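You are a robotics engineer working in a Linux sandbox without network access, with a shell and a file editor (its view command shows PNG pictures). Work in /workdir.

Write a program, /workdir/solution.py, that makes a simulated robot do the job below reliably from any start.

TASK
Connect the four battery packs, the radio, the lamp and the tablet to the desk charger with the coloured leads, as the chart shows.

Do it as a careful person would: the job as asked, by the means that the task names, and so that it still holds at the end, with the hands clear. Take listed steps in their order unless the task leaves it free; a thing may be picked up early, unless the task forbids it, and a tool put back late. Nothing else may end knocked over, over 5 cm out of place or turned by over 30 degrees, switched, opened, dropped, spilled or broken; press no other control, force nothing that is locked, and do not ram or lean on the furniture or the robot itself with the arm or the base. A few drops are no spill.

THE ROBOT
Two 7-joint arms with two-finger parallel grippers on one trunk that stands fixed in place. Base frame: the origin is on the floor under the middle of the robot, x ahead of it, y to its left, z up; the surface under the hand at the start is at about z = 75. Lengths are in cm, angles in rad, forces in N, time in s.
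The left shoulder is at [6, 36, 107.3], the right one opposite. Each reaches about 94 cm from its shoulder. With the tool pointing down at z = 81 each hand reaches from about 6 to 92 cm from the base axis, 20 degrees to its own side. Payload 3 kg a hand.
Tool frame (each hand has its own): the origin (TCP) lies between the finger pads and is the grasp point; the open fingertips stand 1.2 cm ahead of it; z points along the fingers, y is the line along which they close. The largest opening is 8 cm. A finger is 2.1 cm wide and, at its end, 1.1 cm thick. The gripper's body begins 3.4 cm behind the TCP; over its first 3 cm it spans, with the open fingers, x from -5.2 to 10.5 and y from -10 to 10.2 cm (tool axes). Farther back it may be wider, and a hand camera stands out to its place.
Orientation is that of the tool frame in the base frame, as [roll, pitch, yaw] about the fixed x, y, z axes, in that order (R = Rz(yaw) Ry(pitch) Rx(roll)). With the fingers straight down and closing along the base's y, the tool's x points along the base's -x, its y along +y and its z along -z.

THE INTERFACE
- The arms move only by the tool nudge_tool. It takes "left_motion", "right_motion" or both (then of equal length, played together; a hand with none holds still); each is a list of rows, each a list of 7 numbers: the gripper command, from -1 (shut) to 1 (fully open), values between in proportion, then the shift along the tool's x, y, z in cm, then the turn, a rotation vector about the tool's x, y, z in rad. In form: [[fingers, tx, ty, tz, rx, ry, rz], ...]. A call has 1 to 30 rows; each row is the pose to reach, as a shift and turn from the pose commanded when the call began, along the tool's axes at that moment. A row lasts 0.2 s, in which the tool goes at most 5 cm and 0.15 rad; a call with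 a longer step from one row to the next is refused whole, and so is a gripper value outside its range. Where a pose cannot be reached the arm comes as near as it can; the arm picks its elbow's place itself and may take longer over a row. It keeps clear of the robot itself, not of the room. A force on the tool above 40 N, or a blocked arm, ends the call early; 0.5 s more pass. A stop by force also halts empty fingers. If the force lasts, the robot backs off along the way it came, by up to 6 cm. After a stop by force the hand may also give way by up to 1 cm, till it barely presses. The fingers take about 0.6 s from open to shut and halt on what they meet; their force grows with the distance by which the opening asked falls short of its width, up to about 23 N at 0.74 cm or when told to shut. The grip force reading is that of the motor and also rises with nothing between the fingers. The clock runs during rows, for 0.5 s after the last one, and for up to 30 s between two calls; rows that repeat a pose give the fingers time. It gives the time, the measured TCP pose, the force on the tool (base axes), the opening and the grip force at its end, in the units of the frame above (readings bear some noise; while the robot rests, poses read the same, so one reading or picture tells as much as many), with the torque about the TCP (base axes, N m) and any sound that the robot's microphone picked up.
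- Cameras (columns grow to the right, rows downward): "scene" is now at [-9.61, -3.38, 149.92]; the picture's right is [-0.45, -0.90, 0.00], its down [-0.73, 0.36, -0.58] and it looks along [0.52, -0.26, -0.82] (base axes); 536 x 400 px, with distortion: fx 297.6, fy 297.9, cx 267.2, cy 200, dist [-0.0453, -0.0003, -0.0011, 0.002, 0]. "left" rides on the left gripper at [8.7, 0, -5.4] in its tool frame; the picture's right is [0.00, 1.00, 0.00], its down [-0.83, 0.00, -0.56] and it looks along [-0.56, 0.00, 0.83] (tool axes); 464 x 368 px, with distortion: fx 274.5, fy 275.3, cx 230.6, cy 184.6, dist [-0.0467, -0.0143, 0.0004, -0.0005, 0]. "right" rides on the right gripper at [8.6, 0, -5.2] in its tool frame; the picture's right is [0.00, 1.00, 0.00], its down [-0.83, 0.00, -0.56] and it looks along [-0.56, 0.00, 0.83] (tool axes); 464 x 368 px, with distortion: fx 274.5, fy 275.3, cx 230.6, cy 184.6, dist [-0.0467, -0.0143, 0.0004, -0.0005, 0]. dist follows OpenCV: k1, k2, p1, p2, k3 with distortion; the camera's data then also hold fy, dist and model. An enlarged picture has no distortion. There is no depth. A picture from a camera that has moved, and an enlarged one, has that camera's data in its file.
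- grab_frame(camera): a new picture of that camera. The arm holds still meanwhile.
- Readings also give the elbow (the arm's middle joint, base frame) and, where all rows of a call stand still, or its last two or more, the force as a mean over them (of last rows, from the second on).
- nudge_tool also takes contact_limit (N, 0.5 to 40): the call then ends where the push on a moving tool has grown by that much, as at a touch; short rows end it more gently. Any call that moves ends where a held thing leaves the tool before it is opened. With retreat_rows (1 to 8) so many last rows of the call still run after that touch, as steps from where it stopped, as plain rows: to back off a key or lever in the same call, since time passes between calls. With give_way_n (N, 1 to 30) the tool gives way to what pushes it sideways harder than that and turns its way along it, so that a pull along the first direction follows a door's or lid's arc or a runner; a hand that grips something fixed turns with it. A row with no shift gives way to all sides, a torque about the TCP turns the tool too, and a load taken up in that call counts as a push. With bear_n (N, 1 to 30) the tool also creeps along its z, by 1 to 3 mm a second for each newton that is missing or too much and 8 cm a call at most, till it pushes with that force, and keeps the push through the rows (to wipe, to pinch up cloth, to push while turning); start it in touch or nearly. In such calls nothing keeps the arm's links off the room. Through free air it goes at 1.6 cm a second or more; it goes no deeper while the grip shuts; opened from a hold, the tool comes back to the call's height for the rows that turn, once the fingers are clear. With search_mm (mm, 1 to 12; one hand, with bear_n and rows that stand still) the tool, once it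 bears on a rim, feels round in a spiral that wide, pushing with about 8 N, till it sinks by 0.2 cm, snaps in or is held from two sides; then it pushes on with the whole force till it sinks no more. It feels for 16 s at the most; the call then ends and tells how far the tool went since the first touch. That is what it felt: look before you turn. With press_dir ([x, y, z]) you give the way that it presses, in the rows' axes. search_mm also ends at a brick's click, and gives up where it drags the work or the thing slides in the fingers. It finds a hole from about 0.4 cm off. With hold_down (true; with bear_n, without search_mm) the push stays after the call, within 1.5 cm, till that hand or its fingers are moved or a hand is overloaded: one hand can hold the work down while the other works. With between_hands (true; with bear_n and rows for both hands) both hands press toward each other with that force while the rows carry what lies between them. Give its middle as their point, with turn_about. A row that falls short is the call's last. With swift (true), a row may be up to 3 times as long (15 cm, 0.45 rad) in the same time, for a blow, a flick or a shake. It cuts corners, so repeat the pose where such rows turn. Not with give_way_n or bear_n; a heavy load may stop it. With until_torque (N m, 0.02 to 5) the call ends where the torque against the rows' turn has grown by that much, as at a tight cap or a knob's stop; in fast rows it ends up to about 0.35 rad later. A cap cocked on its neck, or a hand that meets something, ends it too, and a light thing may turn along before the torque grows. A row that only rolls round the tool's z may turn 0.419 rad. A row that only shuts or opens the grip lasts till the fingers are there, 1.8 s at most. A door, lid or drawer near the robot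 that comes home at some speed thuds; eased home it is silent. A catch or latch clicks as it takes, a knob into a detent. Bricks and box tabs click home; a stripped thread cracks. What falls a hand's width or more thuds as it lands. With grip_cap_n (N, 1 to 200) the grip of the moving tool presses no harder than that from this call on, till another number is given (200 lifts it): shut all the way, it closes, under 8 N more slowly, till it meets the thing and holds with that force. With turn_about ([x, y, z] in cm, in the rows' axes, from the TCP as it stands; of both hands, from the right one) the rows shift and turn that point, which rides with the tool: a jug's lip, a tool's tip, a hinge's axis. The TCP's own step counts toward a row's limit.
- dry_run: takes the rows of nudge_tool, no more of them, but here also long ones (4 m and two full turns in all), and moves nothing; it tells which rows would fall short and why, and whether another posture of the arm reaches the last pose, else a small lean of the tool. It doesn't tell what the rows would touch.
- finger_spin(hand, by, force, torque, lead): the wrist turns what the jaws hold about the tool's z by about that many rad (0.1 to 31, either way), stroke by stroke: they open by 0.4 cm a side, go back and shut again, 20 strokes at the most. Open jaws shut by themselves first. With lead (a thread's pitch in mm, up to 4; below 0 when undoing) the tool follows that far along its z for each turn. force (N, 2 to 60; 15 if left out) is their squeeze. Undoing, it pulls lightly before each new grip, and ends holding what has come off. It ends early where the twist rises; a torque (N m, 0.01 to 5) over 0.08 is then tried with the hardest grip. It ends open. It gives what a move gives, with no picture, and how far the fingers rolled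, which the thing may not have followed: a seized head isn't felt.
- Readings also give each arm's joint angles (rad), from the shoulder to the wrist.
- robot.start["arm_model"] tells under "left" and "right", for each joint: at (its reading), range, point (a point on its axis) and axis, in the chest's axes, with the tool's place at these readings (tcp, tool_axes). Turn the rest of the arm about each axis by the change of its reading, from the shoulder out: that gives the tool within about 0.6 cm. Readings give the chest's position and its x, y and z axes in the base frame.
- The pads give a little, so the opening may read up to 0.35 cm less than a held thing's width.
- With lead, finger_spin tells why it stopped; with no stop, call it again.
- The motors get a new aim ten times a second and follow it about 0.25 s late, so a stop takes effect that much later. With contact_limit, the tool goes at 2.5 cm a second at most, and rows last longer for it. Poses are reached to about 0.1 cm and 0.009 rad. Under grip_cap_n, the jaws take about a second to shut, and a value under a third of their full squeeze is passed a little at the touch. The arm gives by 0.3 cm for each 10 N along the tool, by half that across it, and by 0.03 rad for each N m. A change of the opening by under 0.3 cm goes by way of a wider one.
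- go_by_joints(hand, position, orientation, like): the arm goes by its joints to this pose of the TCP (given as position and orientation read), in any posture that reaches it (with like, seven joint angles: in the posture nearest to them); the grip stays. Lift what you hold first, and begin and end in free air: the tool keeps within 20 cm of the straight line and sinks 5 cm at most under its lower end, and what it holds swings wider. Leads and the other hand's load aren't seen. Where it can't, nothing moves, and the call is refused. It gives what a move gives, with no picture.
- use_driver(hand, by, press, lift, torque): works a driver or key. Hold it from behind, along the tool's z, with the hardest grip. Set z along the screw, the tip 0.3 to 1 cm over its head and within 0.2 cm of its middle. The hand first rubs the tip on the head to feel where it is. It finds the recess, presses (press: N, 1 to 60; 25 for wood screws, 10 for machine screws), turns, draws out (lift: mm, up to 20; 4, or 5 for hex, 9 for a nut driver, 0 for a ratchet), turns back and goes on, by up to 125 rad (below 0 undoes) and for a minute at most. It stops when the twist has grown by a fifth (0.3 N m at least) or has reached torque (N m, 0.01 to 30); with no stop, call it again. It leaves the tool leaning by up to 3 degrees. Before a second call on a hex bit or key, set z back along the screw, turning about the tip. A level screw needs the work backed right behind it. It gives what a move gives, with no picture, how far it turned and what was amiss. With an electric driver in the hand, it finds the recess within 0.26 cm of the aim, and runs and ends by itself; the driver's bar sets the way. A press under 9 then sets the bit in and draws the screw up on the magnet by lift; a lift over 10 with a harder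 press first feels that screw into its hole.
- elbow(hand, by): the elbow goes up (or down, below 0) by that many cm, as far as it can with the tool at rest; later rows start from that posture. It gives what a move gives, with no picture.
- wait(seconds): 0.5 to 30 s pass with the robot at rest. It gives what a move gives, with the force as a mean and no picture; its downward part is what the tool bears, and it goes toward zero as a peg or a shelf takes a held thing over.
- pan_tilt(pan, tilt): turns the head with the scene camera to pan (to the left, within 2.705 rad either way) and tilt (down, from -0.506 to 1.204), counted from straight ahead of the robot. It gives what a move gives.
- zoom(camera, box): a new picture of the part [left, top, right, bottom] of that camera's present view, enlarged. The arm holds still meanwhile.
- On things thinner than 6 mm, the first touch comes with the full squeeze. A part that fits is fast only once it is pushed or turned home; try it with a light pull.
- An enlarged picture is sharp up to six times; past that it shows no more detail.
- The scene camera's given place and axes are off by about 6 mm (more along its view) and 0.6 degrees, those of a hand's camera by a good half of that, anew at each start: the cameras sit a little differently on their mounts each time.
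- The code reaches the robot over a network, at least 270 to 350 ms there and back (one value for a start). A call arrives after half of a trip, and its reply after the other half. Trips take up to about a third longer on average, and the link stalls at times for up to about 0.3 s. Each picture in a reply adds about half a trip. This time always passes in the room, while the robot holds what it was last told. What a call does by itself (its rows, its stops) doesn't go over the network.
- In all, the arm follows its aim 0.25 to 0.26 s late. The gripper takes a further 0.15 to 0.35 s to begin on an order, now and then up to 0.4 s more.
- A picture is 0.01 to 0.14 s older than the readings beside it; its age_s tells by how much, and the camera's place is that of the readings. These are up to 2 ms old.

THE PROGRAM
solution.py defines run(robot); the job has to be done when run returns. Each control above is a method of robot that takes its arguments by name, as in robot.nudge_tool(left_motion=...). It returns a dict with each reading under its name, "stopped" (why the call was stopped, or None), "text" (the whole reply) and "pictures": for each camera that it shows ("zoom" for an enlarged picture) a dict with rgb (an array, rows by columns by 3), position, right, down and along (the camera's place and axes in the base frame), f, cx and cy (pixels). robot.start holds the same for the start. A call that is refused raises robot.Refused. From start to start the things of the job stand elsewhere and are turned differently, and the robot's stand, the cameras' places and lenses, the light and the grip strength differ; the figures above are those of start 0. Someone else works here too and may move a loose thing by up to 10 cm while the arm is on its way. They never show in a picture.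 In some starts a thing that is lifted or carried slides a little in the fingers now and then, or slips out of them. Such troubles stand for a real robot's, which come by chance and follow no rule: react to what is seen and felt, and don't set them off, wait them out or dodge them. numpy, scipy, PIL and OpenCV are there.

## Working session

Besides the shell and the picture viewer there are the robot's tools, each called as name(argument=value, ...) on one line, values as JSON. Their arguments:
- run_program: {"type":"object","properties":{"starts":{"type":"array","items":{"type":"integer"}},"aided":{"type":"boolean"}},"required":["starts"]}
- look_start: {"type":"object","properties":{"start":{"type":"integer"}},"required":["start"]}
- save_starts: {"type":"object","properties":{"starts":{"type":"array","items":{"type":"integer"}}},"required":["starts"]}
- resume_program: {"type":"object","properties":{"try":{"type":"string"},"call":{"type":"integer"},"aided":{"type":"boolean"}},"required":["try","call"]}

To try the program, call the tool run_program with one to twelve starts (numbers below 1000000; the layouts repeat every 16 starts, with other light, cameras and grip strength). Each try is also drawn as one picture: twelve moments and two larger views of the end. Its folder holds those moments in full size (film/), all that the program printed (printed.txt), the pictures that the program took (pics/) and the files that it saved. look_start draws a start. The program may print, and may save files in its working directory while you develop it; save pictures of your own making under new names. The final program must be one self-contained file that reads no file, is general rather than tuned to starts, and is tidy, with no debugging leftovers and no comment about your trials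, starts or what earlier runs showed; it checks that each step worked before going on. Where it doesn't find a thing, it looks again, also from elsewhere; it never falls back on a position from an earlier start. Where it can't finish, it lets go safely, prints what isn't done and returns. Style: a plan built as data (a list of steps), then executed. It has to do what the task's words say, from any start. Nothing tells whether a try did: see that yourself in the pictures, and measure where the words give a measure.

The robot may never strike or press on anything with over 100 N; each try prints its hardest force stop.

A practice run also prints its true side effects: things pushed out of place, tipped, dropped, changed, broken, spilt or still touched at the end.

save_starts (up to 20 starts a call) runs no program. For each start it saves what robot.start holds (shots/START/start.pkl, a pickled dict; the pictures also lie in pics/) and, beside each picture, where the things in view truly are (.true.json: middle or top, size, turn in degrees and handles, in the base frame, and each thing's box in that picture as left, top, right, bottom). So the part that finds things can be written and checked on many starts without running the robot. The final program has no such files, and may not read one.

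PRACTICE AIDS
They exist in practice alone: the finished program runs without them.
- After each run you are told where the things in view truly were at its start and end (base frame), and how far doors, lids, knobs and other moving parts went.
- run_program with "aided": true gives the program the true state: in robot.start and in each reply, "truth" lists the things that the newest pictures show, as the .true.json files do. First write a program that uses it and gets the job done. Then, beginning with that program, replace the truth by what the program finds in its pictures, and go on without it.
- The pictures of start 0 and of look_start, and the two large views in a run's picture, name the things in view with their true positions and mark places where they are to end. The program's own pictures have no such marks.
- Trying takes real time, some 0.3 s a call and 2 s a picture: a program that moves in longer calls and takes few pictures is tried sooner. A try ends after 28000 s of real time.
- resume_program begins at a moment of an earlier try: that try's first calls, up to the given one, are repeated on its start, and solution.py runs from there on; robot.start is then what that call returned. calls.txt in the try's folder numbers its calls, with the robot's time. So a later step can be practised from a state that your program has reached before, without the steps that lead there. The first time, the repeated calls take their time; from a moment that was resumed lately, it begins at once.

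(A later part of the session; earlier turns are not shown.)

```bash
cd /workdir && ls runs | tail -15 && grep -n "press_flat" runs/046_*/log.txt | head -20; grep -n "def unplug" -A45 src/50_job.py
```

```text
043_start426
043_start427
044_start418
045_start11
045_start3
045_start5
045_start6
046_start2
046_start21
046_start22
046_start3
046_start4
046_start5
046_start6
046_start9
runs/046_start5/log.txt:204:    285s press_flat [ 53.71 -12.66  76.81] [0.25 0.08 0.48] err [ 0.02  0.13 -0.01] F [0.7, 0.3, 0.3] w 2.17 0.1 q [1.7, 1.1, -1.0, 2.2, 2.0, 0.4, -1.1]  
runs/046_start5/log.txt:205:    286s press_flat [ 53.69 -12.66  77.07] [0.25 0.08 0.48] err [-0.    0.13 -0.05] F [-0.1, -0.3, 0.4] w 2.17 0.2 q [1.7, 1.1, -1.0, 2.2, 2.0, 0.4, -1.1]  
runs/046_start5/log.txt:206:    290s press_flat [ 53.7  -12.67  77.07] [0.25 0.08 0.48] err [ 0.01  0.12 -0.05] F [-0.2, -0.4, 0.5] w 1.71 3.3 q [1.7, 1.1, -1.0, 2.2, 2.0, 0.4, -1.1]  
runs/046_start5/log.txt:207:    292s press_flat [ 53.82 -12.75  76.77] [0.26 0.09 0.48] err [0.13 0.04 0.25] F [0.4, 0.4, 2.6] w 1.7 1.7 q [1.7, 1.1, -1.0, 2.2, 2.0, 0.4, -1.1] stopped in row 10 (right hand): the force on the tool changed by as much as was asked; the commanded pose now  
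runs/046_start5/log.txt:210:    298s press_flat [ 53.78 -12.66  76.83] [0.26 0.09 0.48] err [-0.04  0.09 -0.14] F [0.5, 0.4, 0.9] w 1.51 28.3 q [1.7, 1.1, -1.0, 2.2, 2.0, 0.4, -1.1]  
runs/046_start5/log.txt:404:    572s press_flat [ 50.86 -38.41  76.65] [-0.44  0.    0.35] err [-0.05  0.09  0.04] F [-0.4, -0.1, -0.4] w 2.2 0.1 q [1.4, 1.0, -1.0, 2.5, 1.9, 0.5, -0.8]  
runs/046_start5/log.txt:405:    573s press_flat [ 50.87 -38.4   76.92] [-0.44  0.    0.35] err [-0.04  0.1   0.01] F [-0.5, -0.3, -0.7] w 2.2 0.1 q [1.4, 1.0, -1.0, 2.5, 1.9, 0.5, -0.8]  
runs/046_start5/log.txt:406:    576s press_flat [ 50.87 -38.42  76.99] [-0.44  0.    0.35] err [-0.04  0.08  0.08] F [0.7, 0.2, -0.4] w 1.79 1.8 q [1.4, 1.0, -1.0, 2.5, 1.9, 0.5, -0.8]  
runs/046_start5/log.txt:407:    579s press_flat [ 50.91 -38.53  76.48] [-0.44 -0.    0.35] err [-0.   -0.03  0.17] F [0.1, -1.0, 0.1] w 1.69 0.3 q [1.4, 1.0, -1.0, 2.5, 1.9, 0.5, -0.8] stopped in row 10 (right hand): the force on the tool changed by as much as was asked; the commanded pose now  
runs/046_start5/log.txt:410:    585s press_flat [ 50.97 -38.43  76.69] [-0.44 -0.    0.35] err [0.06 0.1  0.01] F [-0.4, -0.4, -0.2] w 1.49 27.9 q [1.4, 1.0, -1.0, 2.5, 1.9, 0.5, -0.8]  
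588:    def unplug(self, socket):
589-        """Takes the plug in this socket as it was held before, and pulls it out."""
590-        hand, desk, (held, position, rotation) = self.hand, self.desk, self.holds[socket]
591-        position, opening = position - 0.1 * FORWARD, held.width + 0.4
592-        if not self.travel(position - 2.5 * rotation[:, 2], rotation, opening=opening, then=[position, position - 3 * FORWARD]):
593-            raise Trouble("the hand didn't get over the plug")
594-        hand.settle()
595-        if hand.settle(position, step=0.2, contact_limit=4):
596-            hand.clasp()
597-            if abs(hand.width - held.width) < 0.3 and hand.shift(-2.5 * FORWARD, step=0.2, contact_limit=14):
598-                self.held, hand.heard_pop = held, False
599-                del desk.plugged[socket]
600-                return
601-        self.let_go(opening, -rotation[:, 2])
602-        raise Trouble("the lead's other plug can't be pulled out")
603-
604-    def with_plug(self, socket, goal, action, tries):
605-        """Takes the plug for this socket and acts with it; after a trouble it tries again in another way."""
606-        misses = snags = 0
607-        for attempt in range(tries):
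608-            log("STEP", action.__name__, socket, self.colour_of[socket], "misses", misses)  #DBG
609-            try:
610-                self.pick(socket, goal, misses, even_if_entangled=attempt % 3 == 2)
611-                return action(socket)
612-            except Trouble as trouble:
613-                log("TROUBLE", trouble)  #DBG
614-                last = trouble
615-            if isinstance(last, Lost) and (attempt > 2 or self.anchor(socket) is None):
616-                break
617-            misses, snags = 0 if self.held else misses + 1, snags + isinstance(last, Snagged)
618-            if self.held:
619-                self.put_down(socket)
620-            if snags > 1 and self.anchor(socket) is not None and self.colour_of[socket] not in self.hoisted:
621-                raise Hooked("its lead keeps catching")
622-            if not misses:
623-                continue
624-            try:
625-                if isinstance(last, Lost):
626-                    self.haul_in(socket)
627-                elif isinstance(last, (Blocked, Snagged)) or misses % 2 == 0 and not isinstance(last, Askew):
628-                    self.drag_out(socket, misses)
629-            except Trouble as trouble:
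630-                log("TROUBLE in drag", trouble)  #DBG
631-                last = trouble
632-        raise last
633-
```

```bash
cd /workdir && cat xp10.py; tail -60 runs/046_start2/log.txt
```

```text
FIRST = ()
def rounds(w, colours):
    w.open_leads = lambda: [c for c in colours if w.loose(c)]
    for _ in range(ROUNDS):
        if w.open_leads():
            execute(w, plan_freeing(w))
            for planner in (plan_parking, plan_leads):
                w.find_plugs(); execute(w, planner(w))
        elif plan_pressing(w): execute(w, plan_pressing(w))
        else: break
        w.inspect()
LIMIT = 1150
def kink(w):
    desk = w.desk
    w.open_leads = lambda: [c for c in ("green",) if w.loose(c)]
    w.find_plugs(); w.order = ("green",)
    w.plug_in("port C")
    w.pick("tablet", None, 0, True)
    w.carry("tablet", *w.upright(w.hand.aim[0]))
    p = desk.sockets["port C"]
    w.hand.move((np.array([desk.face - 13, p[1] + 30, desk.top + 8]), UPRIGHT))
    w.hand.move(np.array([desk.face - 13, p[1] + 50, desk.top + 5]), step=1.0, contact_limit=2.5)
    w.hand.move(np.array([desk.face - 15, p[1] + 10, desk.top + 8]))
    w.put_down("tablet", p + (-18, -12, 0))
    w.unplug("port C"); w.carry("port C", *w.upright(w.hand.aim[0])); w.put_down("port C")
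    log("=========== set up")
    rounds(w, ("green",))
    log("=========== hoist")
    w.unplug("port C"); w.carry("port C", *w.upright(w.hand.aim[0])); w.put_down("port C")
    w.stuck = ["port C"]
    rounds(w, ("green",))
    print("kink", list(desk.plugged), w.askew, w.hoisted); w.withdraw()
def run(robot):
    w = Worker(robot); w.make_room(); w.survey(); desk = w.desk
    w.leads_before = lambda colour: [w.sockets_for(o) for o in w.order[:w.order.index(colour)]] if colour in w.order else []
    if desk.sockets["port C"][1] > -35: return kink(w)
    w.open_leads = lambda: [c for c in ("blue", "green") if w.loose(c)]
    w.find_plugs()
    def lay(socket):
        spot = np.array([desk.face - 7.5, (desk.sockets["port 2"][1] + desk.sockets["pack 1"][1]) / 2 - 1, desk.top])
        pitch = np.clip(w.held_pitch(), 0, .45)
        w.travel(spot + (tip_depth(pitch) + 2.5) * UP - 15 * FORWARD, attitude(0, pitch))
        w.travel(spot + (tip_depth(pitch) + 2.5) * UP, attitude(0, pitch)); w.lower(socket)
    try:
        w.with_plug("port C", None, lay, 3)
        w.free_lead = lambda s: None
        for s in ("port 2", "pack 1"): w.plug_in(s)
        w.entangled = lambda s: 0
        w.plug_in("port C")
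    except Trouble as t: log("SETUP TROUBLE", t); print("setup", t)
    del w.free_lead; w.__dict__.pop("entangled", None)
    w.look_down(np.array([desk.face - 12, desk.sockets["port 3"][1], desk.top]), 34)
    log("=========== set up")
    rounds(w, ("blue", "green") + FIRST)
    print(list(desk.plugged), w.askew, w.hoisted); w.withdraw()
    PIC 18 look
    second look green flat [ 62.72 -33.86  75.49] ypr [-0.49  0.    0.03] m0.94 green flat [ 62.72 -33.86  75.51] ypr [-0.49 -0.01  0.03] m0.94
    grasp green flat [ 62.72 -33.86  75.49] ypr [-0.49  0.    0.03] m0.94 ([0.0, 0.35, 0.0, 1.85, 0.0, 1.2, 0.0], 0.1)
    139s close_on [ 61.03 -33.12  78.14] [-0.5   0.    0.35] err [-0.06 -0.13  0.05] F [-0.5, -0.5, -1.0] w 2.86 0.0 q [1.3, 1.0, -1.0, 2.2, 1.5, 0.5, -0.3]  
    142s settle [ 61.19 -32.88  76.78] [-0.5   0.    0.35] err [ 0.1   0.11 -0.06] F [0.0, 0.0, 0.9] w 2.86 0.0 q [1.2, 1.1, -1.0, 2.2, 1.6, 0.5, -0.4]  
    144s settle [ 61.06 -32.95  76.61] [-0.49  0.    0.35] err [-0.03  0.04  0.02] F [-1.2, 0.5, 0.7] w 2.86 0.1 q [1.2, 1.1, -1.0, 2.2, 1.6, 0.5, -0.4]  
    touch off [-0.03  0.04  0.02]
    147s clasp [ 61.02 -33.    76.65] [-0.49 -0.    0.35] err [-0.07 -0.01  0.06] F [-1.4, -0.7, 2.7] w 1.57 6.7 q [1.2, 1.1, -1.0, 2.2, 1.6, 0.5, -0.4]  
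    149s clasp [ 61.07 -33.    76.66] [-0.49 -0.    0.35] err [-0.02 -0.01  0.07] F [0.1, -0.3, 0.5] w 1.5 34.0 q [1.2, 1.1, -1.0, 2.2, 1.6, 0.5, -0.4]  
    150s pick [ 61.06 -32.96  78.46] [-0.49 -0.    0.35] err [-0.03  0.03  0.07] F [0.2, 0.0, -0.1] w 1.5 33.7 q [1.3, 1.0, -1.0, 2.2, 1.5, 0.5, -0.4]  
    grasp green small [ 60.46 -38.12  75.45] ypr [-0.5  0.   0. ] m0.00 ([0.0, 0.55, -0.15, 1.0, 0.0, 1.2, 0.0], 5.08)
    156s reach [ 58.43 -33.09  82.93] [ 0.  -0.  -0.1] err [-0.05 -0.1  -0.07] F [0.0, -0.3, -0.3] w 1.5 34.1 q [1.2, 0.9, -1.1, 2.2, 1.0, 1.0, -0.6]  
    159s reach [ 58.37 -27.98  83.01] [ 0.01 -0.   -0.1 ] err [-0.11 -0.05  0.01] F [-0.4, 0.1, -0.3] w 1.5 34.2 q [1.3, 0.9, -1.1, 2.1, 1.0, 1.0, -0.5]  
    PIC 19 look
    held green flat [ 59.54 -27.97  81.15] ypr [0.01 0.45 0.  ] m0.00 -> green flat [ 59.54 -27.97  81.13] ypr [0.01 0.48 0.  ] m0.98 by [ 0.   -0.   -0.02]
    patch 0.76 lean 0
    162s reach [ 64.67 -27.92  80.8 ] [ 0.01 -0.    0.39] err [-0.05  0.    0.07] F [0.5, 0.1, -0.6] w 1.5 34.1 q [1.2, 0.9, -0.9, 2.1, 1.6, 0.5, -0.9]  
    164s push_in [ 67.72 -27.91  79.81] [0.01 0.   0.39] err [-0.    0.01  0.08] F [-0.2, 0.1, 0.1] w 1.5 33.8 q [1.1, 1.0, -0.9, 2.0, 1.6, 0.5, -0.9]  
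    166s settle [ 67.74 -27.86  79.7 ] [-0.    0.    0.39] err [ 0.02  0.06 -0.03] F [0.4, -0.2, -0.2] w 1.5 34.3 q [1.1, 1.0, -0.9, 2.0, 1.6, 0.5, -0.8]  
    170s push_in [ 69.57 -27.84  79.71] [-0.   -0.    0.39] err [-0.9   0.08 -0.02] F [-1.0, -0.4, -0.7] w 1.5 33.5 q [1.1, 1.0, -0.9, 2.0, 1.5, 0.5, -0.8] stopped in row 18 (right hand): the force on the tool changed by as much as was asked; the commanded pose now  ['heard: snap']
    pushed ['snap'] [-0.    0.09 -0.06]
DONE port C
    173s let_go [ 69.65 -27.89  79.71] [-0.    0.    0.39] err [ 0.08 -0.05  0.  ] F [-0.5, 0.8, -0.6] w 1.9 0.0 q [1.1, 1.0, -0.9, 1.9, 1.5, 0.5, -0.8]  
    175s let_go [ 68.78 -27.87  81.76] [-0.    0.    0.39] err [ 0.04 -0.03  0.01] F [-0.5, -0.7, 0.3] w 1.9 0.1 q [1.1, 1.0, -1.0, 2.0, 1.5, 0.5, -0.8]  
    176s look_down [ 68.7  -27.95  83.06] [ 0.   -0.    0.39] err [-0.04 -0.11  0.06] F [0.3, -0.4, 0.1] w 1.9 0.0 q [1.1, 0.9, -1.0, 2.0, 1.5, 0.5, -0.8]  
    179s reach [ 58.47 -27.98  83.  ] [-0.   0.  -0.1] err [-0.01 -0.14  0.  ] F [-0.1, 0.1, -0.1] w 7.99 0.1 q [1.3, 0.9, -1.1, 2.1, 1.0, 1.0, -0.5]  
    182s reach [ 61.65 -37.68  91.78] [ 0.   -0.   -0.25] err [-0.07 -0.11  0.06] F [-0.7, 0.9, 0.2] w 7.99 0.1 q [1.0, 0.8, -1.2, 1.9, 0.8, 1.3, -0.5]  
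    PIC 20 look
      cand 1.39 [green small [ 60.5  -38.15  75.45] ypr [-0.4   0.01  0.01] m0.96]
      cand 0.93 [green small [ 70.92 -25.98  75.4 ] ypr [ 0.19 -0.02  0.06] m0.41]
      cand 0.83 [green small [ 61.14 -25.28  75.37] ypr [-0.03 -0.03  0.04] m0.40]
      cand 0.81 [green small [ 67.29 -25.99  75.4 ] ypr [ 0.14 -0.    0.03] m0.59]
  found {'tablet': green small [ 60.5  -38.15  75.45] ypr [-0.4   0.01  0.01] m0.96}
    grasp green small [ 60.5  -38.15  75.45] ypr [-0.4   0.01  0.01] m0.96 ([0.0, 0.2, 0.0, 1.85, 0.0, 1.2, 0.0], 0.0)
    186s reach [ 58.75 -37.53  80.87] [-0.4  0.   0.2] err [-0.04 -0.09 -0.11] F [-0.5, 0.5, -1.0] w 2.5 0.1 q [1.2, 0.9, -1.1, 2.3, 1.4, 0.6, -0.5]  
    PIC 21 look
    second look green small [ 60.5  -38.14  75.47] ypr [-0.4   0.01  0.01] m0.93 green small [ 60.5  -38.15  75.48] ypr [-0.4  0.   0. ] m0.93
    grasp green small [ 60.5  -38.14  75.47] ypr [-0.4   0.01  0.01] m0.93 ([0.0, 0.2, 0.0, 1.85, 0.0, 1.2, 0.0], 0.0)
    189s close_on [ 58.75 -37.37  77.95] [-0.4  0.   0.2] err [-0.05  0.06 -0.03] F [0.7, -0.2, -0.1] w 2.5 0.0 q [1.1, 1.0, -1.0, 2.2, 1.4, 0.6, -0.5]  
    192s settle [ 58.9  -37.55  76.8 ] [-0.4  0.   0.2] err [ 0.1  -0.12  0.07] F [-0.3, -0.5, -0.2] w 2.5 0.1 q [1.1, 1.0, -1.0, 2.2, 1.5, 0.6, -0.5]  
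    194s settle [ 58.81 -37.5   76.42] [-0.4  0.   0.2] err [ 0.01 -0.07 -0.06] F [0.7, 0.3, 0.1] w 2.5 0.1 q [1.1, 1.0, -1.0, 2.2, 1.5, 0.6, -0.5]  
    touch off [ 0.01 -0.07 -0.06]
    198s clasp [ 58.77 -37.46  76.42] [-0.39  0.    0.2 ] err [-0.03 -0.03 -0.06] F [-0.7, -0.2, 0.1] w 1.24 10.1 q [1.1, 1.0, -1.0, 2.2, 1.5, 0.6, -0.6]  
    200s clasp [ 58.77 -37.46  76.42] [-0.39  0.    0.2 ] err [-0.03 -0.03 -0.06] F [0.2, -0.1, 0.1] w 1.17 32.0 q [1.1, 1.0, -1.0, 2.2, 1.5, 0.6, -0.6]  
    201s pick [ 58.76 -37.51  78.2 ] [-0.39  0.    0.2 ] err [-0.04 -0.08 -0.08] F [0.5, 0.1, 0.2] w 1.17 31.8 q [1.1, 0.9, -1.0, 2.2, 1.4, 0.6, -0.5]  
    205s reach [ 58.37 -37.45  82.97] [-0.   0.  -0.1] err [-0.11 -0.02 -0.03] F [-0.2, 0.5, 0.5] w 1.17 31.7 q [1.1, 0.9, -1.1, 2.2, 1.0, 1.0, -0.7]  
    207s reach [ 58.37 -37.45  82.97] [-0.   0.  -0.1] err [-0.11 -0.02 -0.03] F [0.4, 0.2, -0.3] w 1.17 31.9 q [1.1, 0.9, -1.1, 2.2, 1.0, 1.0, -0.7]  
    211s kink [58.5   2.19 83.  ] [ 0.  -0.  -0.1] err [0.02 0.12 0.  ] F [0.3, -0.1, 0.4] w 1.17 32.2 q [1.4, 1.0, -1.0, 1.7, 1.0, 1.1, 0.1]  
    216s kink [58.31 11.07 81.58] [ 0.01 -0.   -0.1 ] err [ -0.17 -11.     1.58] F [0.0, -1.7, 0.2] w 1.17 31.9 q [1.4, 1.1, -0.9, 1.4, 1.0, 1.2, 0.2] stopped in row 11 (right hand): the force on the tool changed by as much as was asked; the commanded pose now  
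    219s kink [ 56.53 -17.85  83.13] [ 0.  -0.  -0.1] err [0.05 0.08 0.13] F [0.6, -0.4, 0.4] w 1.17 31.5 q [1.4, 0.8, -1.1, 2.1, 1.0, 1.0, -0.3]  
    230s reach [ 52.63 -38.06  79.05] [-0.    0.    0.21] err [-0.15  0.07  0.16] F [0.9, 0.3, 0.3] w 1.17 31.1 q [1.2, 0.7, -1.0, 2.4, 1.6, 0.5, -1.1]  
    233s lower [ 52.77 -38.09  76.56] [-0.    0.    0.21] err [-0.01  0.04  0.22] F [-0.4, 0.3, 0.7] w 1.17 31.9 q [1.1, 0.8, -0.9, 2.4, 1.6, 0.5, -1.2]  
    236s let_go [ 52.77 -38.08  76.57] [-0.    0.    0.21] err [-0.01  0.05  0.23] F [-0.3, -0.1, 0.0] w 2.07 0.1 q [1.1, 0.8, -0.9, 2.4, 1.6, 0.5, -1.2]  
    237s let_go [ 52.62 -38.21  78.75] [-0.    0.    0.21] err [-0.16 -0.08  0.21] F [0.6, 0.0, -0.6] w 2.07 0.1 q [1.2, 0.8, -1.0, 2.4, 1.6, 0.5, -1.1]  
    240s reach [ 52.66 -38.16  83.23] [-0.    0.01 -0.1 ] err [-0.12 -0.03  0.23] F [1.4, -0.3, 1.0] w 2.07 0.0 q [1.2, 0.8, -1.2, 2.4, 1.0, 0.9, -0.7]  
    243s reach [ 68.46 -27.8   82.2 ] [-0.   -0.    0.39] err [-0.06  0.04  0.18] F [0.8, 0.6, -0.3] w 2.07 0.1 q [1.1, 0.9, -0.9, 2.0, 1.5, 0.5, -0.8]  
    244s settle [ 68.51 -27.91  82.02] [-0.    0.    0.39] err [-0.01 -0.07 -0.  ] F [0.6, 0.5, 0.2] w 2.07 0.2 q [1.1, 0.9, -0.9, 2.0, 1.5, 0.5, -0.8]  
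    248s settle [ 69.35 -27.78  80.09] [-0.    0.    0.39] err [-0.12  0.06  0.38] F [-1.0, 0.2, 2.4] w 2.08 0.6 q [1.1, 1.0, -0.9, 2.0, 1.5, 0.5, -0.8] stopped in row 14 (right hand): the force on the tool changed by as much as was asked; the commanded pose now  
    250s let_go [ 69.36 -27.81  80.09] [-0.    0.    0.39] err [ 0.01 -0.03  0.  ] F [-1.9, -0.9, 0.3] w 2.08 0.2 q [1.1, 1.0, -0.9, 2.0, 1.5, 0.5, -0.8]  
    252s let_go [ 68.58 -27.79  82.05] [-0.    0.    0.39] err [ 0.06 -0.01 -0.08] F [0.2, -0.6, 0.6] w 2.07 0.0 q [1.1, 0.9, -0.9, 2.0, 1.5, 0.5, -0.8]  
```

```bash
cd /workdir && sed -n 420,700p src/50_job.py
```

```text
        self.look_down(plug.point(-7), 30)
        plan = plan_drag(desk, plug, self.anchor(socket), misses - 1, self.entangled(socket))
        if plan is None:
            raise Trouble("its cable is out of the hand's reach")
        grasp, poses, drawn = plan
        if self.drag(plug.colour, grasp, poses):
            desk.lying[socket] = drawn

    def haul_in(self, socket):
        """Draws a plug that is out of sight, as over the table's edge, toward the other end of its lead."""
        other = self.desk.plugged[self.partner[socket]]
        self.look_down(other.point(-14), 34)
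        plan = plan_haul(self.desk, other)
        if plan is None:
            raise Trouble("its plug wasn't found, and its cable is out of the hand's reach")
        self.drag(other.colour, *plan)

    def anchor(self, socket):
        """Where the other end of this socket's lead is plugged in, or None."""
        partner = self.desk.plugged.get(self.partner[socket])
        return partner.middle if partner else None

    def carry(self, socket, position, rotation):
        """Brings the held plug there."""
        start = self.hand.aim
        if not self.travel(position, rotation, step=2.0, contact_limit=self.hardest_pull(self.held.colour)):
            self.give_back(socket, start)
        self.check_hold()

    def give_back(self, socket, start):
        """After a snag, takes the held plug back the way it came, and sets it down if it came from the table."""
        hand = self.hand
        log("CAUGHT")  #DBG
        self.snags[self.held.colour] += 1
        above = np.r_[start[0][:2], max(start[0][2], hand.aim[0][2])], start[1]
        with contextlib.suppress(Awkward):
            hand.reach(hand.aim, above, start, step=1.5, contact_limit=2 * SNAG_FORCE)
        if start[0][2] < self.desk.top + CARRY_HEIGHT - 2:
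            self.lower(socket)
        raise Snagged("the lead or the hand caught on something")

    def check_hold(self):
        if self.hand.width < self.held.width - 0.4:
            raise Trouble("the plug slipped out")
        if self.hand.width > self.held.width + self.held.spin / 2 + 0.1:
            raise Trouble("something is caught beside the plug")

    def tow(self, socket, other):
        """Draws the lead's other plug into the open by the held one."""
        desk, start = self.desk, other.middle
        side = 1 if start[1] < (desk.wall + desk.edge) / 2 else -1
        back = min(start[0] - max(desk.face - 31, SHOULDER[0] + 28), CABLE_LENGTH)
        across = np.sqrt((CABLE_LENGTH + 3 + TOW_PULL) ** 2 - back ** 2)
        goal = np.array([start[0] - back, np.clip(start[1] + side * across, desk.wall + 13, desk.edge), desk.top + CARRY_HEIGHT])
        self.carry(socket, goal, attitude(0, 0.1))
        toward = (goal - start) * (1, 1, 0)
        distance = np.linalg.norm(toward)
        return other.at(other.front + toward / distance * max(0, distance - CABLE_LENGTH - 3), other.axes)

    def hoist(self, socket):
        """Lifts the held plug till its whole lead hangs free of the others, and lays the lead out in the open."""
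        hand, desk = self.hand, self.desk
        own, other = (desk.sockets[its][1] for its in (socket, self.partner[socket]))
        middle = np.clip((own + other) / 2, desk.wall + 32, desk.edge - 20)
        start, end = (self.upright((desk.face - 22, middle + aside * np.sign(own - other), 0))[0] for aside in (-11, 11))
        self.carry(socket, *self.upright(hand.aim[0]))
        self.carry(socket, start + HOISTING_LIFT * UP, UPRIGHT)
        self.look()  #DBG
        hand.reach(hand.aim, start + (CABLE_LENGTH - 4) * UP, end + 8 * UP, end, step=1.0)

    def examine(self, socket, least_patch):
        """Sees how the plug sits in the fingers, with the table behind it."""
        hand, desk = self.hand, self.desk
        place = np.array([desk.face - 13, desk.sockets[socket][1], desk.top + CARRY_HEIGHT])
        self.carry(socket, *desk.off_the_wall(place, UPRIGHT))
        self.held.spin *= hand.width > self.held.width + 0.1
        expected = self.held.carried_by(hand.position, hand.rotation)
        seen = fit_plug(expected, [self.look(expected.middle, 6, []).doubt_around(expected)], HELD)
        log("    held", expected, "->", seen, "by", expected.axes.T @ (seen.front - expected.front))  #DBG
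        if seen.match < 0.6:
            raise Trouble("the plug isn't seen between the fingers")
        self.held = seen.seen_from(hand.position, hand.rotation)
        log("    patch", round(patch(self.held), 2), "lean", desk.way_in(self.held, socket))  #DBG
        if patch(self.held) < least_patch or desk.way_in(self.held, socket) is None:
            raise Trouble("the plug needs a better grip")

    def held_pitch(self):
        """The hand's pitch at which the held plug is level."""
        return np.arctan2(self.held.axes[2, 0], -self.held.axes[0, 0])

    def push_in(self, socket):
        """Pushes the held plug into the socket; true if it snapped in, else it is drawn back."""
        hand, desk, held = self.hand, self.desk, self.held
        axes = level(*LEANS[desk.way_in(held, socket)])
        ready = held.hand_pose(desk.sockets[socket] - held.tip * axes[:, 0] - (0.9, 0, 0.05), axes)
        hand.reach(hand.aim, desk.off_the_wall(ready[0] + (-3, 0, 1), ready[1]), step=1.5, rest=0,
                   then=[ready, ready[0] + 2 * FORWARD, self.upright(ready[0])])
        if not hand.move(ready, step=0.6, rest=2, contact_limit=5):
            hand.shift(-3 * FORWARD, step=0.4)
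            return False
        hand.settle()
        self.check_hold()
        hand.shift((held.tip + 1.8) * FORWARD, step=0.15, contact_limit=16)
        log("    pushed", hand.sounds, held.carried_by(hand.position, hand.rotation).front - desk.sockets[socket])  #DBG
        if "snap" not in hand.sounds:
            self.check_hold()
            hand.move(hand.aim[0], rest=1, bear_n=18, search_mm=3, press_dir=[float(v) for v in FORWARD @ hand.rotation])
            log("    searched", hand.sounds, held.carried_by(hand.position, hand.rotation).front - desk.sockets[socket])  #DBG
        if "snap" in hand.sounds:
            return True
        hand.shift(-3 * FORWARD, step=0.4)
        return False

    def let_go(self, opening, way=UP):
        """Opens the fingers and draws them off what they held."""
        self.hand.grip(opening)
        self.held = None
        self.hand.shift(2.2 * way, step=0.5, rest=0)

    def put_down(self, socket, near=None):
        """Lays the held plug on a free part of the table, near the hand or near a given place."""
        hand, desk, held = self.hand, self.desk, self.held
        if hand.width > held.height - 0.3:
            spot = desk.free_spot(held.colour, hand.position if near is None else near, self.anchor(socket)) - 0.7 * FORWARD
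            pitch = np.clip(self.held_pitch(), 0, 0.45)
            with contextlib.suppress(Awkward):
                self.travel(spot + (tip_depth(pitch) + 2.5) * UP, attitude(0, pitch),
                            step=2.0, contact_limit=SNAG_FORCE, then=[spot])
        self.lower(socket)

    def lower(self, socket):
        """Sets the held plug on the table under the hand."""
        hand = self.hand
        lowest = finger_points(hand.position, hand.rotation, hand.width)[:, 2].min()
        hand.shift((self.desk.top + 0.1 - lowest) * UP, step=0.3, contact_limit=2.5)
        self.desk.lying[socket] = self.held.carried_by(hand.position, hand.rotation)
        self.let_go(self.held.width + 0.8)

    def slide_back(self, socket):
        """Takes the held plug low over the table to a place outside the loops that come before its own."""
        hand, desk = self.hand, self.desk
        others = [plug for its, plug in desk.lying.items() if its != socket]
        spot = desk.parking_spot(desk.lying[socket], self.leads_before(self.held.colour), others)
        log("    spot", spot, "from", self.desk.lying[socket].middle)  #DBG
        pitch = np.clip(self.held_pitch(), 0, 0.45)
        goal = spot - 0.7 * FORWARD + (tip_depth(pitch) + 1.8) * UP, attitude(0, pitch)
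        way = [desk.off_the_wall(*pose, 0.6) for pose in poses_along(hand.aim, [goal], 1.0)]
        start = hand.aim
        if not hand.reach(start, *way, step=1.5, contact_limit=SNAG_FORCE):
            self.give_back(socket, start)
        self.check_hold()
        self.lower(socket)

    def seat(self, socket):
        """Puts the held plug into the socket and lets go of it."""
        desk, colour = self.desk, self.held.colour
        for least_patch in (WEAK_PATCH, FIRM_PATCH):
            self.examine(socket, least_patch)
            if self.push_in(socket):
                desk.plugged[socket] = self.held.at(desk.sockets[socket], np.eye(3))
                self.holds[socket] = self.held, self.hand.position, self.hand.rotation
                desk.lying.pop(socket, None)
                if not self.loose(colour):
                    desk.leads[colour] = desk.loops[colour].copy()
                log("DONE", socket)  #DBG
                return self.let_go(max(self.held.width, self.hand.width + 0.1) + 0.3, -self.hand.rotation[:, 2])
        raise Trouble("the plug didn't snap in")

    def unplug(self, socket):
        """Takes the plug in this socket as it was held before, and pulls it out."""
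        hand, desk, (held, position, rotation) = self.hand, self.desk, self.holds[socket]
        position, opening = position - 0.1 * FORWARD, held.width + 0.4
        if not self.travel(position - 2.5 * rotation[:, 2], rotation, opening=opening, then=[position, position - 3 * FORWARD]):
            raise Trouble("the hand didn't get over the plug")
        hand.settle()
        if hand.settle(position, step=0.2, contact_limit=4):
            hand.clasp()
            if abs(hand.width - held.width) < 0.3 and hand.shift(-2.5 * FORWARD, step=0.2, contact_limit=14):
                self.held, hand.heard_pop = held, False
                del desk.plugged[socket]
                return
        self.let_go(opening, -rotation[:, 2])
        raise Trouble("the lead's other plug can't be pulled out")

    def with_plug(self, socket, goal, action, tries):
        """Takes the plug for this socket and acts with it; after a trouble it tries again in another way."""
        misses = snags = 0
        for attempt in range(tries):
            log("STEP", action.__name__, socket, self.colour_of[socket], "misses", misses)  #DBG
            try:
                self.pick(socket, goal, misses, even_if_entangled=attempt % 3 == 2)
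                return action(socket)
            except Trouble as trouble:
                log("TROUBLE", trouble)  #DBG
                last = trouble
            if isinstance(last, Lost) and (attempt > 2 or self.anchor(socket) is None):
                break
            misses, snags = 0 if self.held else misses + 1, snags + isinstance(last, Snagged)
            if self.held:
                self.put_down(socket)
            if snags > 1 and self.anchor(socket) is not None and self.colour_of[socket] not in self.hoisted:
                raise Hooked("its lead keeps catching")
            if not misses:
                continue
            try:
                if isinstance(last, Lost):
                    self.haul_in(socket)
                elif isinstance(last, (Blocked, Snagged)) or misses % 2 == 0 and not isinstance(last, Askew):
                    self.drag_out(socket, misses)
            except Trouble as trouble:
                log("TROUBLE in drag", trouble)  #DBG
                last = trouble
        raise last

    def deliver(self, socket):
        """Seats the held plug, after towing the lead's other end out if the hand couldn't get at that."""
        desk, partner = self.desk, self.partner[socket]
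        other = desk.lying.get(partner)
        if other and not plan_grasp(desk, left_lying(other, desk.sockets[socket]), partner):
            if other.middle[1] < desk.wall + 20 or not plan_drag(desk, other, desk.sockets[socket]):
                with contextlib.suppress(Awkward):
                    desk.lying[partner] = self.tow(socket, other)
        self.seat(socket)

    # ---- the steps

    def plug_in(self, socket):
        """Brings the right plug to this socket and pushes it home, unless it is there already."""
        if socket not in self.desk.plugged:
            self.stuck.append(socket)
            self.with_plug(socket, socket, self.deliver, tries=6)
            self.stuck = [other for other in self.stuck if other != socket]

    def pull_through(self, socket):
        """Frees the plug for this socket: takes the lead's other plug, even out of its socket, hoists it and seats it."""
        colour, partner = self.colour_of[socket], self.partner[socket]
        log("PULL THROUGH", socket)  #DBG
        self.hoisted.add(colour)
        self.snags[colour] += 2
        try:
            if partner in self.desk.plugged:
                self.unplug(partner)
            else:
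                self.pick(partner, partner, 0, even_if_entangled=True)
            self.hoist(partner)
            self.seat(partner)
        finally:
            if self.held:
                self.put_down(partner)

    def park(self, socket):
        """Takes the plug for this socket out of the way of the leads that come before its own."""
        self.with_plug(socket, None, self.slide_back, tries=3)

    def make_way(self, socket):
        """Parks the plugs that have come to lie where the loop of this socket's lead will be."""
        desk, colour = self.desk, self.colour_of[socket]
        lead = self.sockets_for(colour)
        later = [other for other in self.order[self.order.index(colour) + 1:] if self.loose(other)]
        middle = np.array([desk.face - 14, np.mean([desk.sockets[its][1] for its in lead]), desk.top])
        for its in self.look_for(later, [middle], 30) if later else ():
            if self.in_the_way(its, [lead]) > 1.5:
                log("MAKE WAY", its, round(float(self.in_the_way(its, [lead])), 1))  #DBG
                with contextlib.suppress(Trouble):
                    self.park(its)

    def inspect(self):
        """Looks at every plug in its socket, from more sides if it isn't seen; notes those that are askew or out."""
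        desk, self.askew, self.hand.heard_pop = self.desk, {}, False
        for group in (DEVICES[:4], PORTS[:4], PORTS[4:], DEVICES[4:6], DEVICES[6:]):
            unseen = [socket for socket in group if socket in desk.plugged]
            for offset, pitch in (((1.5, 0, 13), -0.25), ((3, 0, 16), 0.1), ((0, 3, 21), 0.0)):
                with contextlib.suppress(Awkward):
                    unseen = unseen and self.check_seats(unseen, offset, pitch)
            for socket in unseen:
                log("OUT", socket)  #DBG
                del desk.plugged[socket]

    def check_seats(self, sockets, offset, pitch):
        """Takes a picture of the plugs in these sockets and notes the askew ones; gives the sockets that look empty."""
        desk = self.desk
```

```bash
cd /workdir && cat src/60_plan.py; sed -n 700,860p src/50_job.py
```

```text
# ---------------------------------------------------------------- the plan

Step = namedtuple("Step", "action socket")
ROUNDS = 7


def order_ends(worker, colour):
    """The lead's two sockets in the order that disturbs its other end least; round plugs may swap sockets."""
    desk, lying = worker.desk, worker.desk.lying
    sockets = worker.loose(colour)
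    if sum(socket in lying for socket in sockets) < 2:
        return sorted(sockets, key=lambda socket: socket not in lying)
    plugs = [lying[socket] for socket in sockets]
    options = []
    for pairing in (plugs, plugs[::-1]) if plugs[0].kind == "round" else (plugs,):
        for (first, plug), (second, other) in itertools.permutations(zip(sockets, pairing)):
            goal = desk.sockets[first]
            before, between = plug.middle[1] - other.middle[1], goal[1] - other.middle[1]
            after = goal[1] - desk.sockets[second][1]
            cost = 2 * (before * between < 0) + 0.7 * (between * after < 0) + max(0, abs(between) - 15) / 6
            cost += 3 * (before * between < 0 and between * after < 0)
            cost += (abs(between) < 3) * (6 if other.middle[0] > desk.face - 8 else 1.5)
            grasps = plan_grasp(desk, plug, first), plan_grasp(desk, left_lying(other, goal), second)
            cost += (grasps[0].cost if grasps[0] else 50) + (grasps[1].cost if grasps[1] else 5)
            options.append((cost, {first: plug, second: other}))
    log("ENDS", colour, [(round(float(c), 1), [(s, round(float(p.middle[1]), 1)) for s, p in o.items()]) for c, o in options])  #DBG
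    best = min(options, key=lambda option: option[0])[1]
    lying.update(best)
    return list(best)


def hindrance(worker, earlier, later):
    """How much harder it is to take up a lead that lies under a later one."""
    desk = worker.desk
    cost = min(3, np.sum(desk.cuts(earlier) & (desk.leads[later] > 0.6)) / 12)
    for plug in filter(None, map(desk.lying.get, worker.loose(earlier))):
        zone = plug.front + grid(np.linspace(-3, 0.5, 15), np.linspace(-1.8, 1.8, 19), 0) @ plug.axes.T
        cost += 10 * desk.look_up(desk.leads[later], zone).mean()
    return cost


def order_leads(worker):
    """The open leads in the order in which the fewest plugs have to make way for the others' loops."""
    colours = worker.open_leads()
    pairs = list(itertools.permutations(colours, 2))
    hindrances = {pair: hindrance(worker, *pair) for pair in pairs}
    depths = {(earlier, socket): worker.in_the_way(socket, [worker.sockets_for(earlier)])
              for earlier, later in pairs for socket in worker.loose(later)}
    sockets = {colour: worker.loose(colour) for colour in colours}

    def cost(order):
        retreats = [max(depths[earlier, socket] for earlier in order[:number])
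                    for number, colour in enumerate(order) if number for socket in sockets[colour]]
        return (sum(1 + retreat / 6 for retreat in retreats if retreat > 0)
                + sum(map(hindrances.get, itertools.combinations(order, 2))))

    order = min(itertools.permutations(colours), key=cost)  #DBG
    log("ORDER", order, round(float(cost(order)), 1), {p: round(float(hindrances[p]), 1) for p in itertools.combinations(order, 2) if hindrances[p] > 0.3})  #DBG
    return order  #DBG
    return min(itertools.permutations(colours), key=cost)


def plan_freeing(worker):
    """A step for each lead with a plug that couldn't be got to its socket."""
    stuck, worker.stuck = {worker.colour_of[socket]: socket for socket in worker.stuck}, []
    return [Step(Worker.pull_through, socket) for socket in stuck.values()]


def plan_parking(worker):
    """A step for each plug that would get under the loop of an earlier lead; the farthest back go first."""
    worker.order = order_leads(worker)
    sockets = [socket for colour in worker.order for socket in worker.loose(colour)
               if worker.in_the_way(socket, worker.leads_before(colour)) > 0]
    sockets.sort(key=lambda socket: worker.desk.lying[socket].middle[0])
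    log("PARK", [(s, worker.colour_of[s], round(float(worker.in_the_way(s, worker.leads_before(worker.colour_of[s]))), 1)) for s in sockets])  #DBG
    return [Step(Worker.park, socket) for socket in sockets]


def plan_leads(worker):
    """Lead by lead, for each open socket: clear the place for the loop, then plug in; the first end gets a second chance."""
    worker.order, plan = order_leads(worker), []
    for colour in worker.order:
        ends = order_ends(worker, colour)
        plan += [Step(action, socket) for socket in ends for action in (Worker.make_way, Worker.plug_in)]
        plan += [Step(Worker.plug_in, socket) for socket in ends[:-1]]
    log("PLAN", [s.socket for s in plan if s.action is Worker.make_way])  #DBG
    return plan


def plan_pressing(worker):
    """A step for each plug that sits askew in its socket, unless it was pressed twice already."""
    return [Step(Worker.press_home, socket) for socket in worker.askew if worker.pressed.count(socket) < 2]


def execute(worker, plan):
    """Does the steps in their order; breaks off if a plug is heard to come out of its socket, or a lead is hooked."""
    for step in plan:
        if worker.hand.heard_pop:
            return
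        try:
            step.action(worker, step.socket)
        except Trouble as trouble:
            print(f"{step.socket}: {trouble}")
            log("GAVE UP", step, trouble)  #DBG
            if isinstance(trouble, Hooked):
                return


def run(robot):
    worker = Worker(robot)
    try:
        worker.make_room()
        worker.survey()
        for _ in range(ROUNDS):
            if worker.open_leads():
                execute(worker, plan_freeing(worker))
                for planner in (plan_parking, plan_leads):
                    worker.find_plugs()
                    execute(worker, planner(worker))
            elif plan_pressing(worker):
                execute(worker, plan_pressing(worker))
            else:
                break
            worker.inspect()
    except (Trouble, robot.Refused) as trouble:
        print("Stopped:", trouble)
        log(traceback.format_exc())  #DBG
    with contextlib.suppress(Trouble):
        worker.withdraw()
    plugged = worker.desk.plugged if worker.desk else {}
    missing = [socket for socket in PLUG_FOR
               if socket not in plugged or misfit(worker.askew.get(socket, plugged[socket]), plugged[socket]) > 2]
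    print("Not plugged in, or not fully: " + ", ".join(missing) if missing else "All leads are connected.")
    log("END", missing)  #DBG
        desk = self.desk
        middle = np.mean([desk.plugged[socket].middle for socket in sockets], 0)
        self.travel(*desk.off_the_wall(*within_reach(middle + offset, attitude(0, pitch))), opening=8)
        view = self.look(middle, 18, desk.shapes())
        fits = {socket: fit_seated(desk.plugged[socket], view) for socket in sockets}
        self.askew.update({socket: seen for socket, seen in fits.items() if seen and misfit(seen, desk.plugged[socket]) > 1})
        log("ASKEW", {s: self.askew[s] for s in sockets if s in self.askew}) if set(sockets) & set(self.askew) else 0  #DBG
        return [socket for socket, seen in fits.items() if not seen]

    def press_home(self, socket):
        """Straightens a plug that sits askew and pushes it home, with the fingers astride its cable."""
        hand = self.hand
        self.pressed.append(socket)
        rotation, opening, astride, in_line = plan_press(self.desk, self.askew[socket], socket)
        if not self.travel(astride + 3.5 * UP, rotation, opening=opening, then=[astride, in_line + 2 * FORWARD]):
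            raise Trouble("the hand didn't get over the plug")
        hand.move(astride + 1.5 * UP, step=1.0, rest=2)
        hand.settle(astride, step=0.2, contact_limit=3)
        if hand.position[2] < astride[2] + 0.4:
            hand.move(np.r_[in_line[:2], hand.aim[0][2]], opening=0.7, step=0.15, rest=3, contact_limit=8)
            hand.move(np.r_[in_line[0] + 2, in_line[1], hand.aim[0][2]], step=0.15, contact_limit=14)
            hand.shift(-0.4 * FORWARD, opening=1.4, step=0.1)
        hand.shift(3.5 * UP, step=0.5, rest=0)

    def withdraw(self):
        """Takes the hand away from the work, empty."""
        if self.held:
            self.put_down(next(s for s in self.loose(self.held.colour) if PLUG_FOR[s] == self.held.kind))
        if self.desk:
            try:
                self.travel(self.desk.sockets["port A"] + (-20, 0, 26), attitude(), opening=8)
            except Awkward:
                self.hand.shift(10 * UP)
```

```bash
cd /workdir && grep -n "def misfit" -A10 src/*.py; grep -n "def fit_seated" -A25 src/*.py; grep -n "def hand_pose" -A8 src/*.py; grep -nE "STEP|TROUBLE|GAVE|PULL|DONE|=====|CAUGHT|OUT|ASKEW|PLAN" runs/046_start9/log.txt | cut -c1-200
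```

```text
src/25_survey.py:25:    def misfit(unknowns):
src/25_survey.py-26-        places = unknowns[6:].reshape(-1, 3)
src/25_survey.py-27-        parts = [unknowns[:3] / 0.8, unknowns[3:6] / 0.012, (places[:, 0] - places[:, 0].mean()) / 0.1]
src/25_survey.py-28-        for view, seen in by_view.items():
src/25_survey.py-29-            view.set_mount(unknowns[:6])
src/25_survey.py-30-            points, pixels = places[[n for n, _ in seen]], np.array([p for _, p in seen])
src/25_survey.py-31-            distance = np.linalg.norm(points - view.position, axis=1)[:, None]
src/25_survey.py-32-            parts.append(((view.project(points) - pixels) / view.focal * distance).ravel() / 0.02)
src/25_survey.py-33-        return np.concatenate(parts)
src/25_survey.py-34-
src/25_survey.py-35-    unknowns = np.r_[mount, np.ravel([np.mean([s["point"] for s in g], 0) for g in groups])]
--
src/30_plugs.py:154:def misfit(seen, home):
src/30_plugs.py-155-    """How far a plug is from sitting straight and fully in its socket; up to 1 is as good as can be seen."""
src/30_plugs.py-156-    return max(abs(seen.yaw) / 0.08, (home.middle[0] + SEEMS_DEEPER[home.kind] - seen.middle[0]) / 0.15)
src/30_plugs.py-157-
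src/30_plugs.py-158-
src/30_plugs.py-159-def plug_filters(yaw):
src/30_plugs.py-160-    """Averaging kernels for the two halves of a plug's body, its boot, and the places that it leaves free."""
src/30_plugs.py-161-    span = np.arange(-26, 27) * MAP_STEP
src/30_plugs.py-162-    x, y = np.meshgrid(span, span, indexing="ij")
src/30_plugs.py-163-    along, aside = x * np.cos(yaw) + y * np.sin(yaw), np.abs(y * np.cos(yaw) - x * np.sin(yaw))
src/30_plugs.py-164-    zones = ((0, 1.0, 0, 0.46), (-1.0, 0, 0, 0.46), (-2.5, -1.4, 0, 0.2), (1.6, 2.3, 0, 0.46), (-2.4, -1.7, 0.55, 0.9))
src/30_plugs.py:146:def fit_seated(home, view):
src/30_plugs.py-147-    """The plug that belongs at `home` as a picture shows it, straight or askew; None if it isn't seen in its socket."""
src/30_plugs.py-148-    guesses = [home.at(home.front - abs(yaw) * heading(yaw), level(yaw)) for yaw in (0.0, 0.35, -0.35)]
src/30_plugs.py-149-    seen = max((fit_plug(guess, [view], SEATED) for guess in guesses), key=lambda plug: plug.overlap)
src/30_plugs.py-150-    log("CHECK", seen, f"iou {seen.overlap:.2f}", seen.front - home.front)  #DBG
src/30_plugs.py-151-    return seen if seen.overlap > 0.72 and np.linalg.norm(seen.point(0.4) - home.point(0.3)) < 0.55 else None
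src/30_plugs.py-152-
src/30_plugs.py-153-
src/30_plugs.py-154-def misfit(seen, home):
src/30_plugs.py-155-    """How far a plug is from sitting straight and fully in its socket; up to 1 is as good as can be seen."""
src/30_plugs.py-156-    return max(abs(seen.yaw) / 0.08, (home.middle[0] + SEEMS_DEEPER[home.kind] - seen.middle[0]) / 0.15)
src/30_plugs.py-157-
src/30_plugs.py-158-
src/30_plugs.py-159-def plug_filters(yaw):
src/30_plugs.py-160-    """Averaging kernels for the two halves of a plug's body, its boot, and the places that it leaves free."""
src/30_plugs.py-161-    span = np.arange(-26, 27) * MAP_STEP
src/30_plugs.py-162-    x, y = np.meshgrid(span, span, indexing="ij")
src/30_plugs.py-163-    along, aside = x * np.cos(yaw) + y * np.sin(yaw), np.abs(y * np.cos(yaw) - x * np.sin(yaw))
src/30_plugs.py-164-    zones = ((0, 1.0, 0, 0.46), (-1.0, 0, 0, 0.46), (-2.5, -1.4, 0, 0.2), (1.6, 2.3, 0, 0.46), (-2.4, -1.7, 0.55, 0.9))
src/30_plugs.py-165-    masks = [(along > a) & (along <= b) & (aside >= c) & (aside < d) for a, b, c, d in zones]
src/30_plugs.py-166-    return [(mask / mask.sum()).astype(np.float32).ravel() for mask in masks]
src/30_plugs.py-167-
src/30_plugs.py-168-
src/30_plugs.py-169-PLUG_YAWS = np.arange(-18, 18) * np.pi / 18
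src/30_plugs.py-170-PLUG_FILTERS = np.array([plug_filters(yaw) for yaw in PLUG_YAWS]).transpose(1, 2, 0)
src/30_plugs.py-171-
src/30_plugs.py:52:    def hand_pose(self, front, axes):
src/30_plugs.py-53-        """The pose of the hand that puts a held plug there."""
src/30_plugs.py-54-        rotation = axes @ self.axes.T
src/30_plugs.py-55-        return front - rotation @ self.front, rotation
src/30_plugs.py-56-
src/30_plugs.py-57-    def corners(self, margin=0.0):
src/30_plugs.py-58-        half = np.array([self.length, self.width, self.height]) / 2 + margin
src/30_plugs.py-59-        return self.middle + grid(*np.outer(half, [-1, 1])).reshape(-1, 3) @ (self.axes @ turning(0, self.spin)).T
src/30_plugs.py-60-
--
src/45_grasp.py:58:def hand_poses(desk, plug, rows):
src/45_grasp.py-59-    """The hand's positions, rotations and openings for these choices."""
src/45_grasp.py-60-    turn, pitch, roll, back, lift, spare, aside = rows.T
src/45_grasp.py-61-    yaw, grip = plug.yaw + turn, plug.point(-1.4)
src/45_grasp.py-62-    openings = plug.width + spare + 2.0 * np.abs(np.sin(turn)) + plug.height * np.abs(np.sin(roll - plug.roll)) / 2
src/45_grasp.py-63-    lowest = desk.top + OVER_TABLE + lift + tip_depth(pitch) + (openings / 2 + FINGER_THICKNESS) * np.abs(np.sin(roll))
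src/45_grasp.py-64-    heights = np.maximum(lowest, grip[2] - plug.height / 2 + tip_depth(pitch) - 0.2)
src/45_grasp.py-65-    sideways = aside + (heights - grip[2]) * np.tan(roll)
src/45_grasp.py-66-    positions = grip - (back - 1.4)[:, None] * heading(yaw) + sideways[:, None] * heading(yaw + np.pi / 2)
82:STEP lay port C green misses 0
111:STEP deliver port 2 blue misses 0
147:DONE port 2
150:STEP deliver pack 1 blue misses 0
185:DONE pack 1
188:STEP deliver port C green misses 0
214:CAUGHT
219:TROUBLE the lead or the hand caught on something
248:TROUBLE in drag something is under the fingers
249:STEP deliver port C green misses 1
269:TROUBLE something is under the fingers
305:STEP deliver port C green misses 2
366:DONE port C
373:=========== set up
406:PLAN ['tablet']
416:OUT pack 1
426:OUT port 2
436:OUT port C
642:PLAN ['port 2', 'pack 1', 'tablet', 'port C']
648:STEP deliver port 2 blue misses 0
759:TROUBLE its plug wasn't found
760:GAVE UP Step(action=<function Worker.plug_in at 0x7f06e62d5760>, socket='port 2') its plug wasn't found
766:STEP deliver pack 1 blue misses 0
785:TROUBLE the plug lies out of the hand's reach
792:TROUBLE in drag its cable is out of the hand's reach
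793:STEP deliver pack 1 blue misses 1
811:TROUBLE something is under the fingers
816:TROUBLE in drag its cable is out of the hand's reach
817:STEP deliver pack 1 blue misses 2
848:TROUBLE the fingers don't hold it alone
849:STEP deliver pack 1 blue misses 3
869:TROUBLE something is under the fingers
893:STEP deliver pack 1 blue misses 4
907:TROUBLE the plug lies out of the hand's reach
943:STEP deliver pack 1 blue misses 5
969:TROUBLE the fingers don't hold it alone
1014:GAVE UP Step(action=<function Worker.plug_in at 0x7f06e62d5760>, socket='pack 1') the fingers don't hold it alone
1015:STEP deliver port 2 blue misses 0
1055:TROUBLE something is under the fingers
1056:STEP deliver port 2 blue misses 1
1084:TROUBLE the plug needs a better grip
1089:STEP deliver port 2 blue misses 0
```

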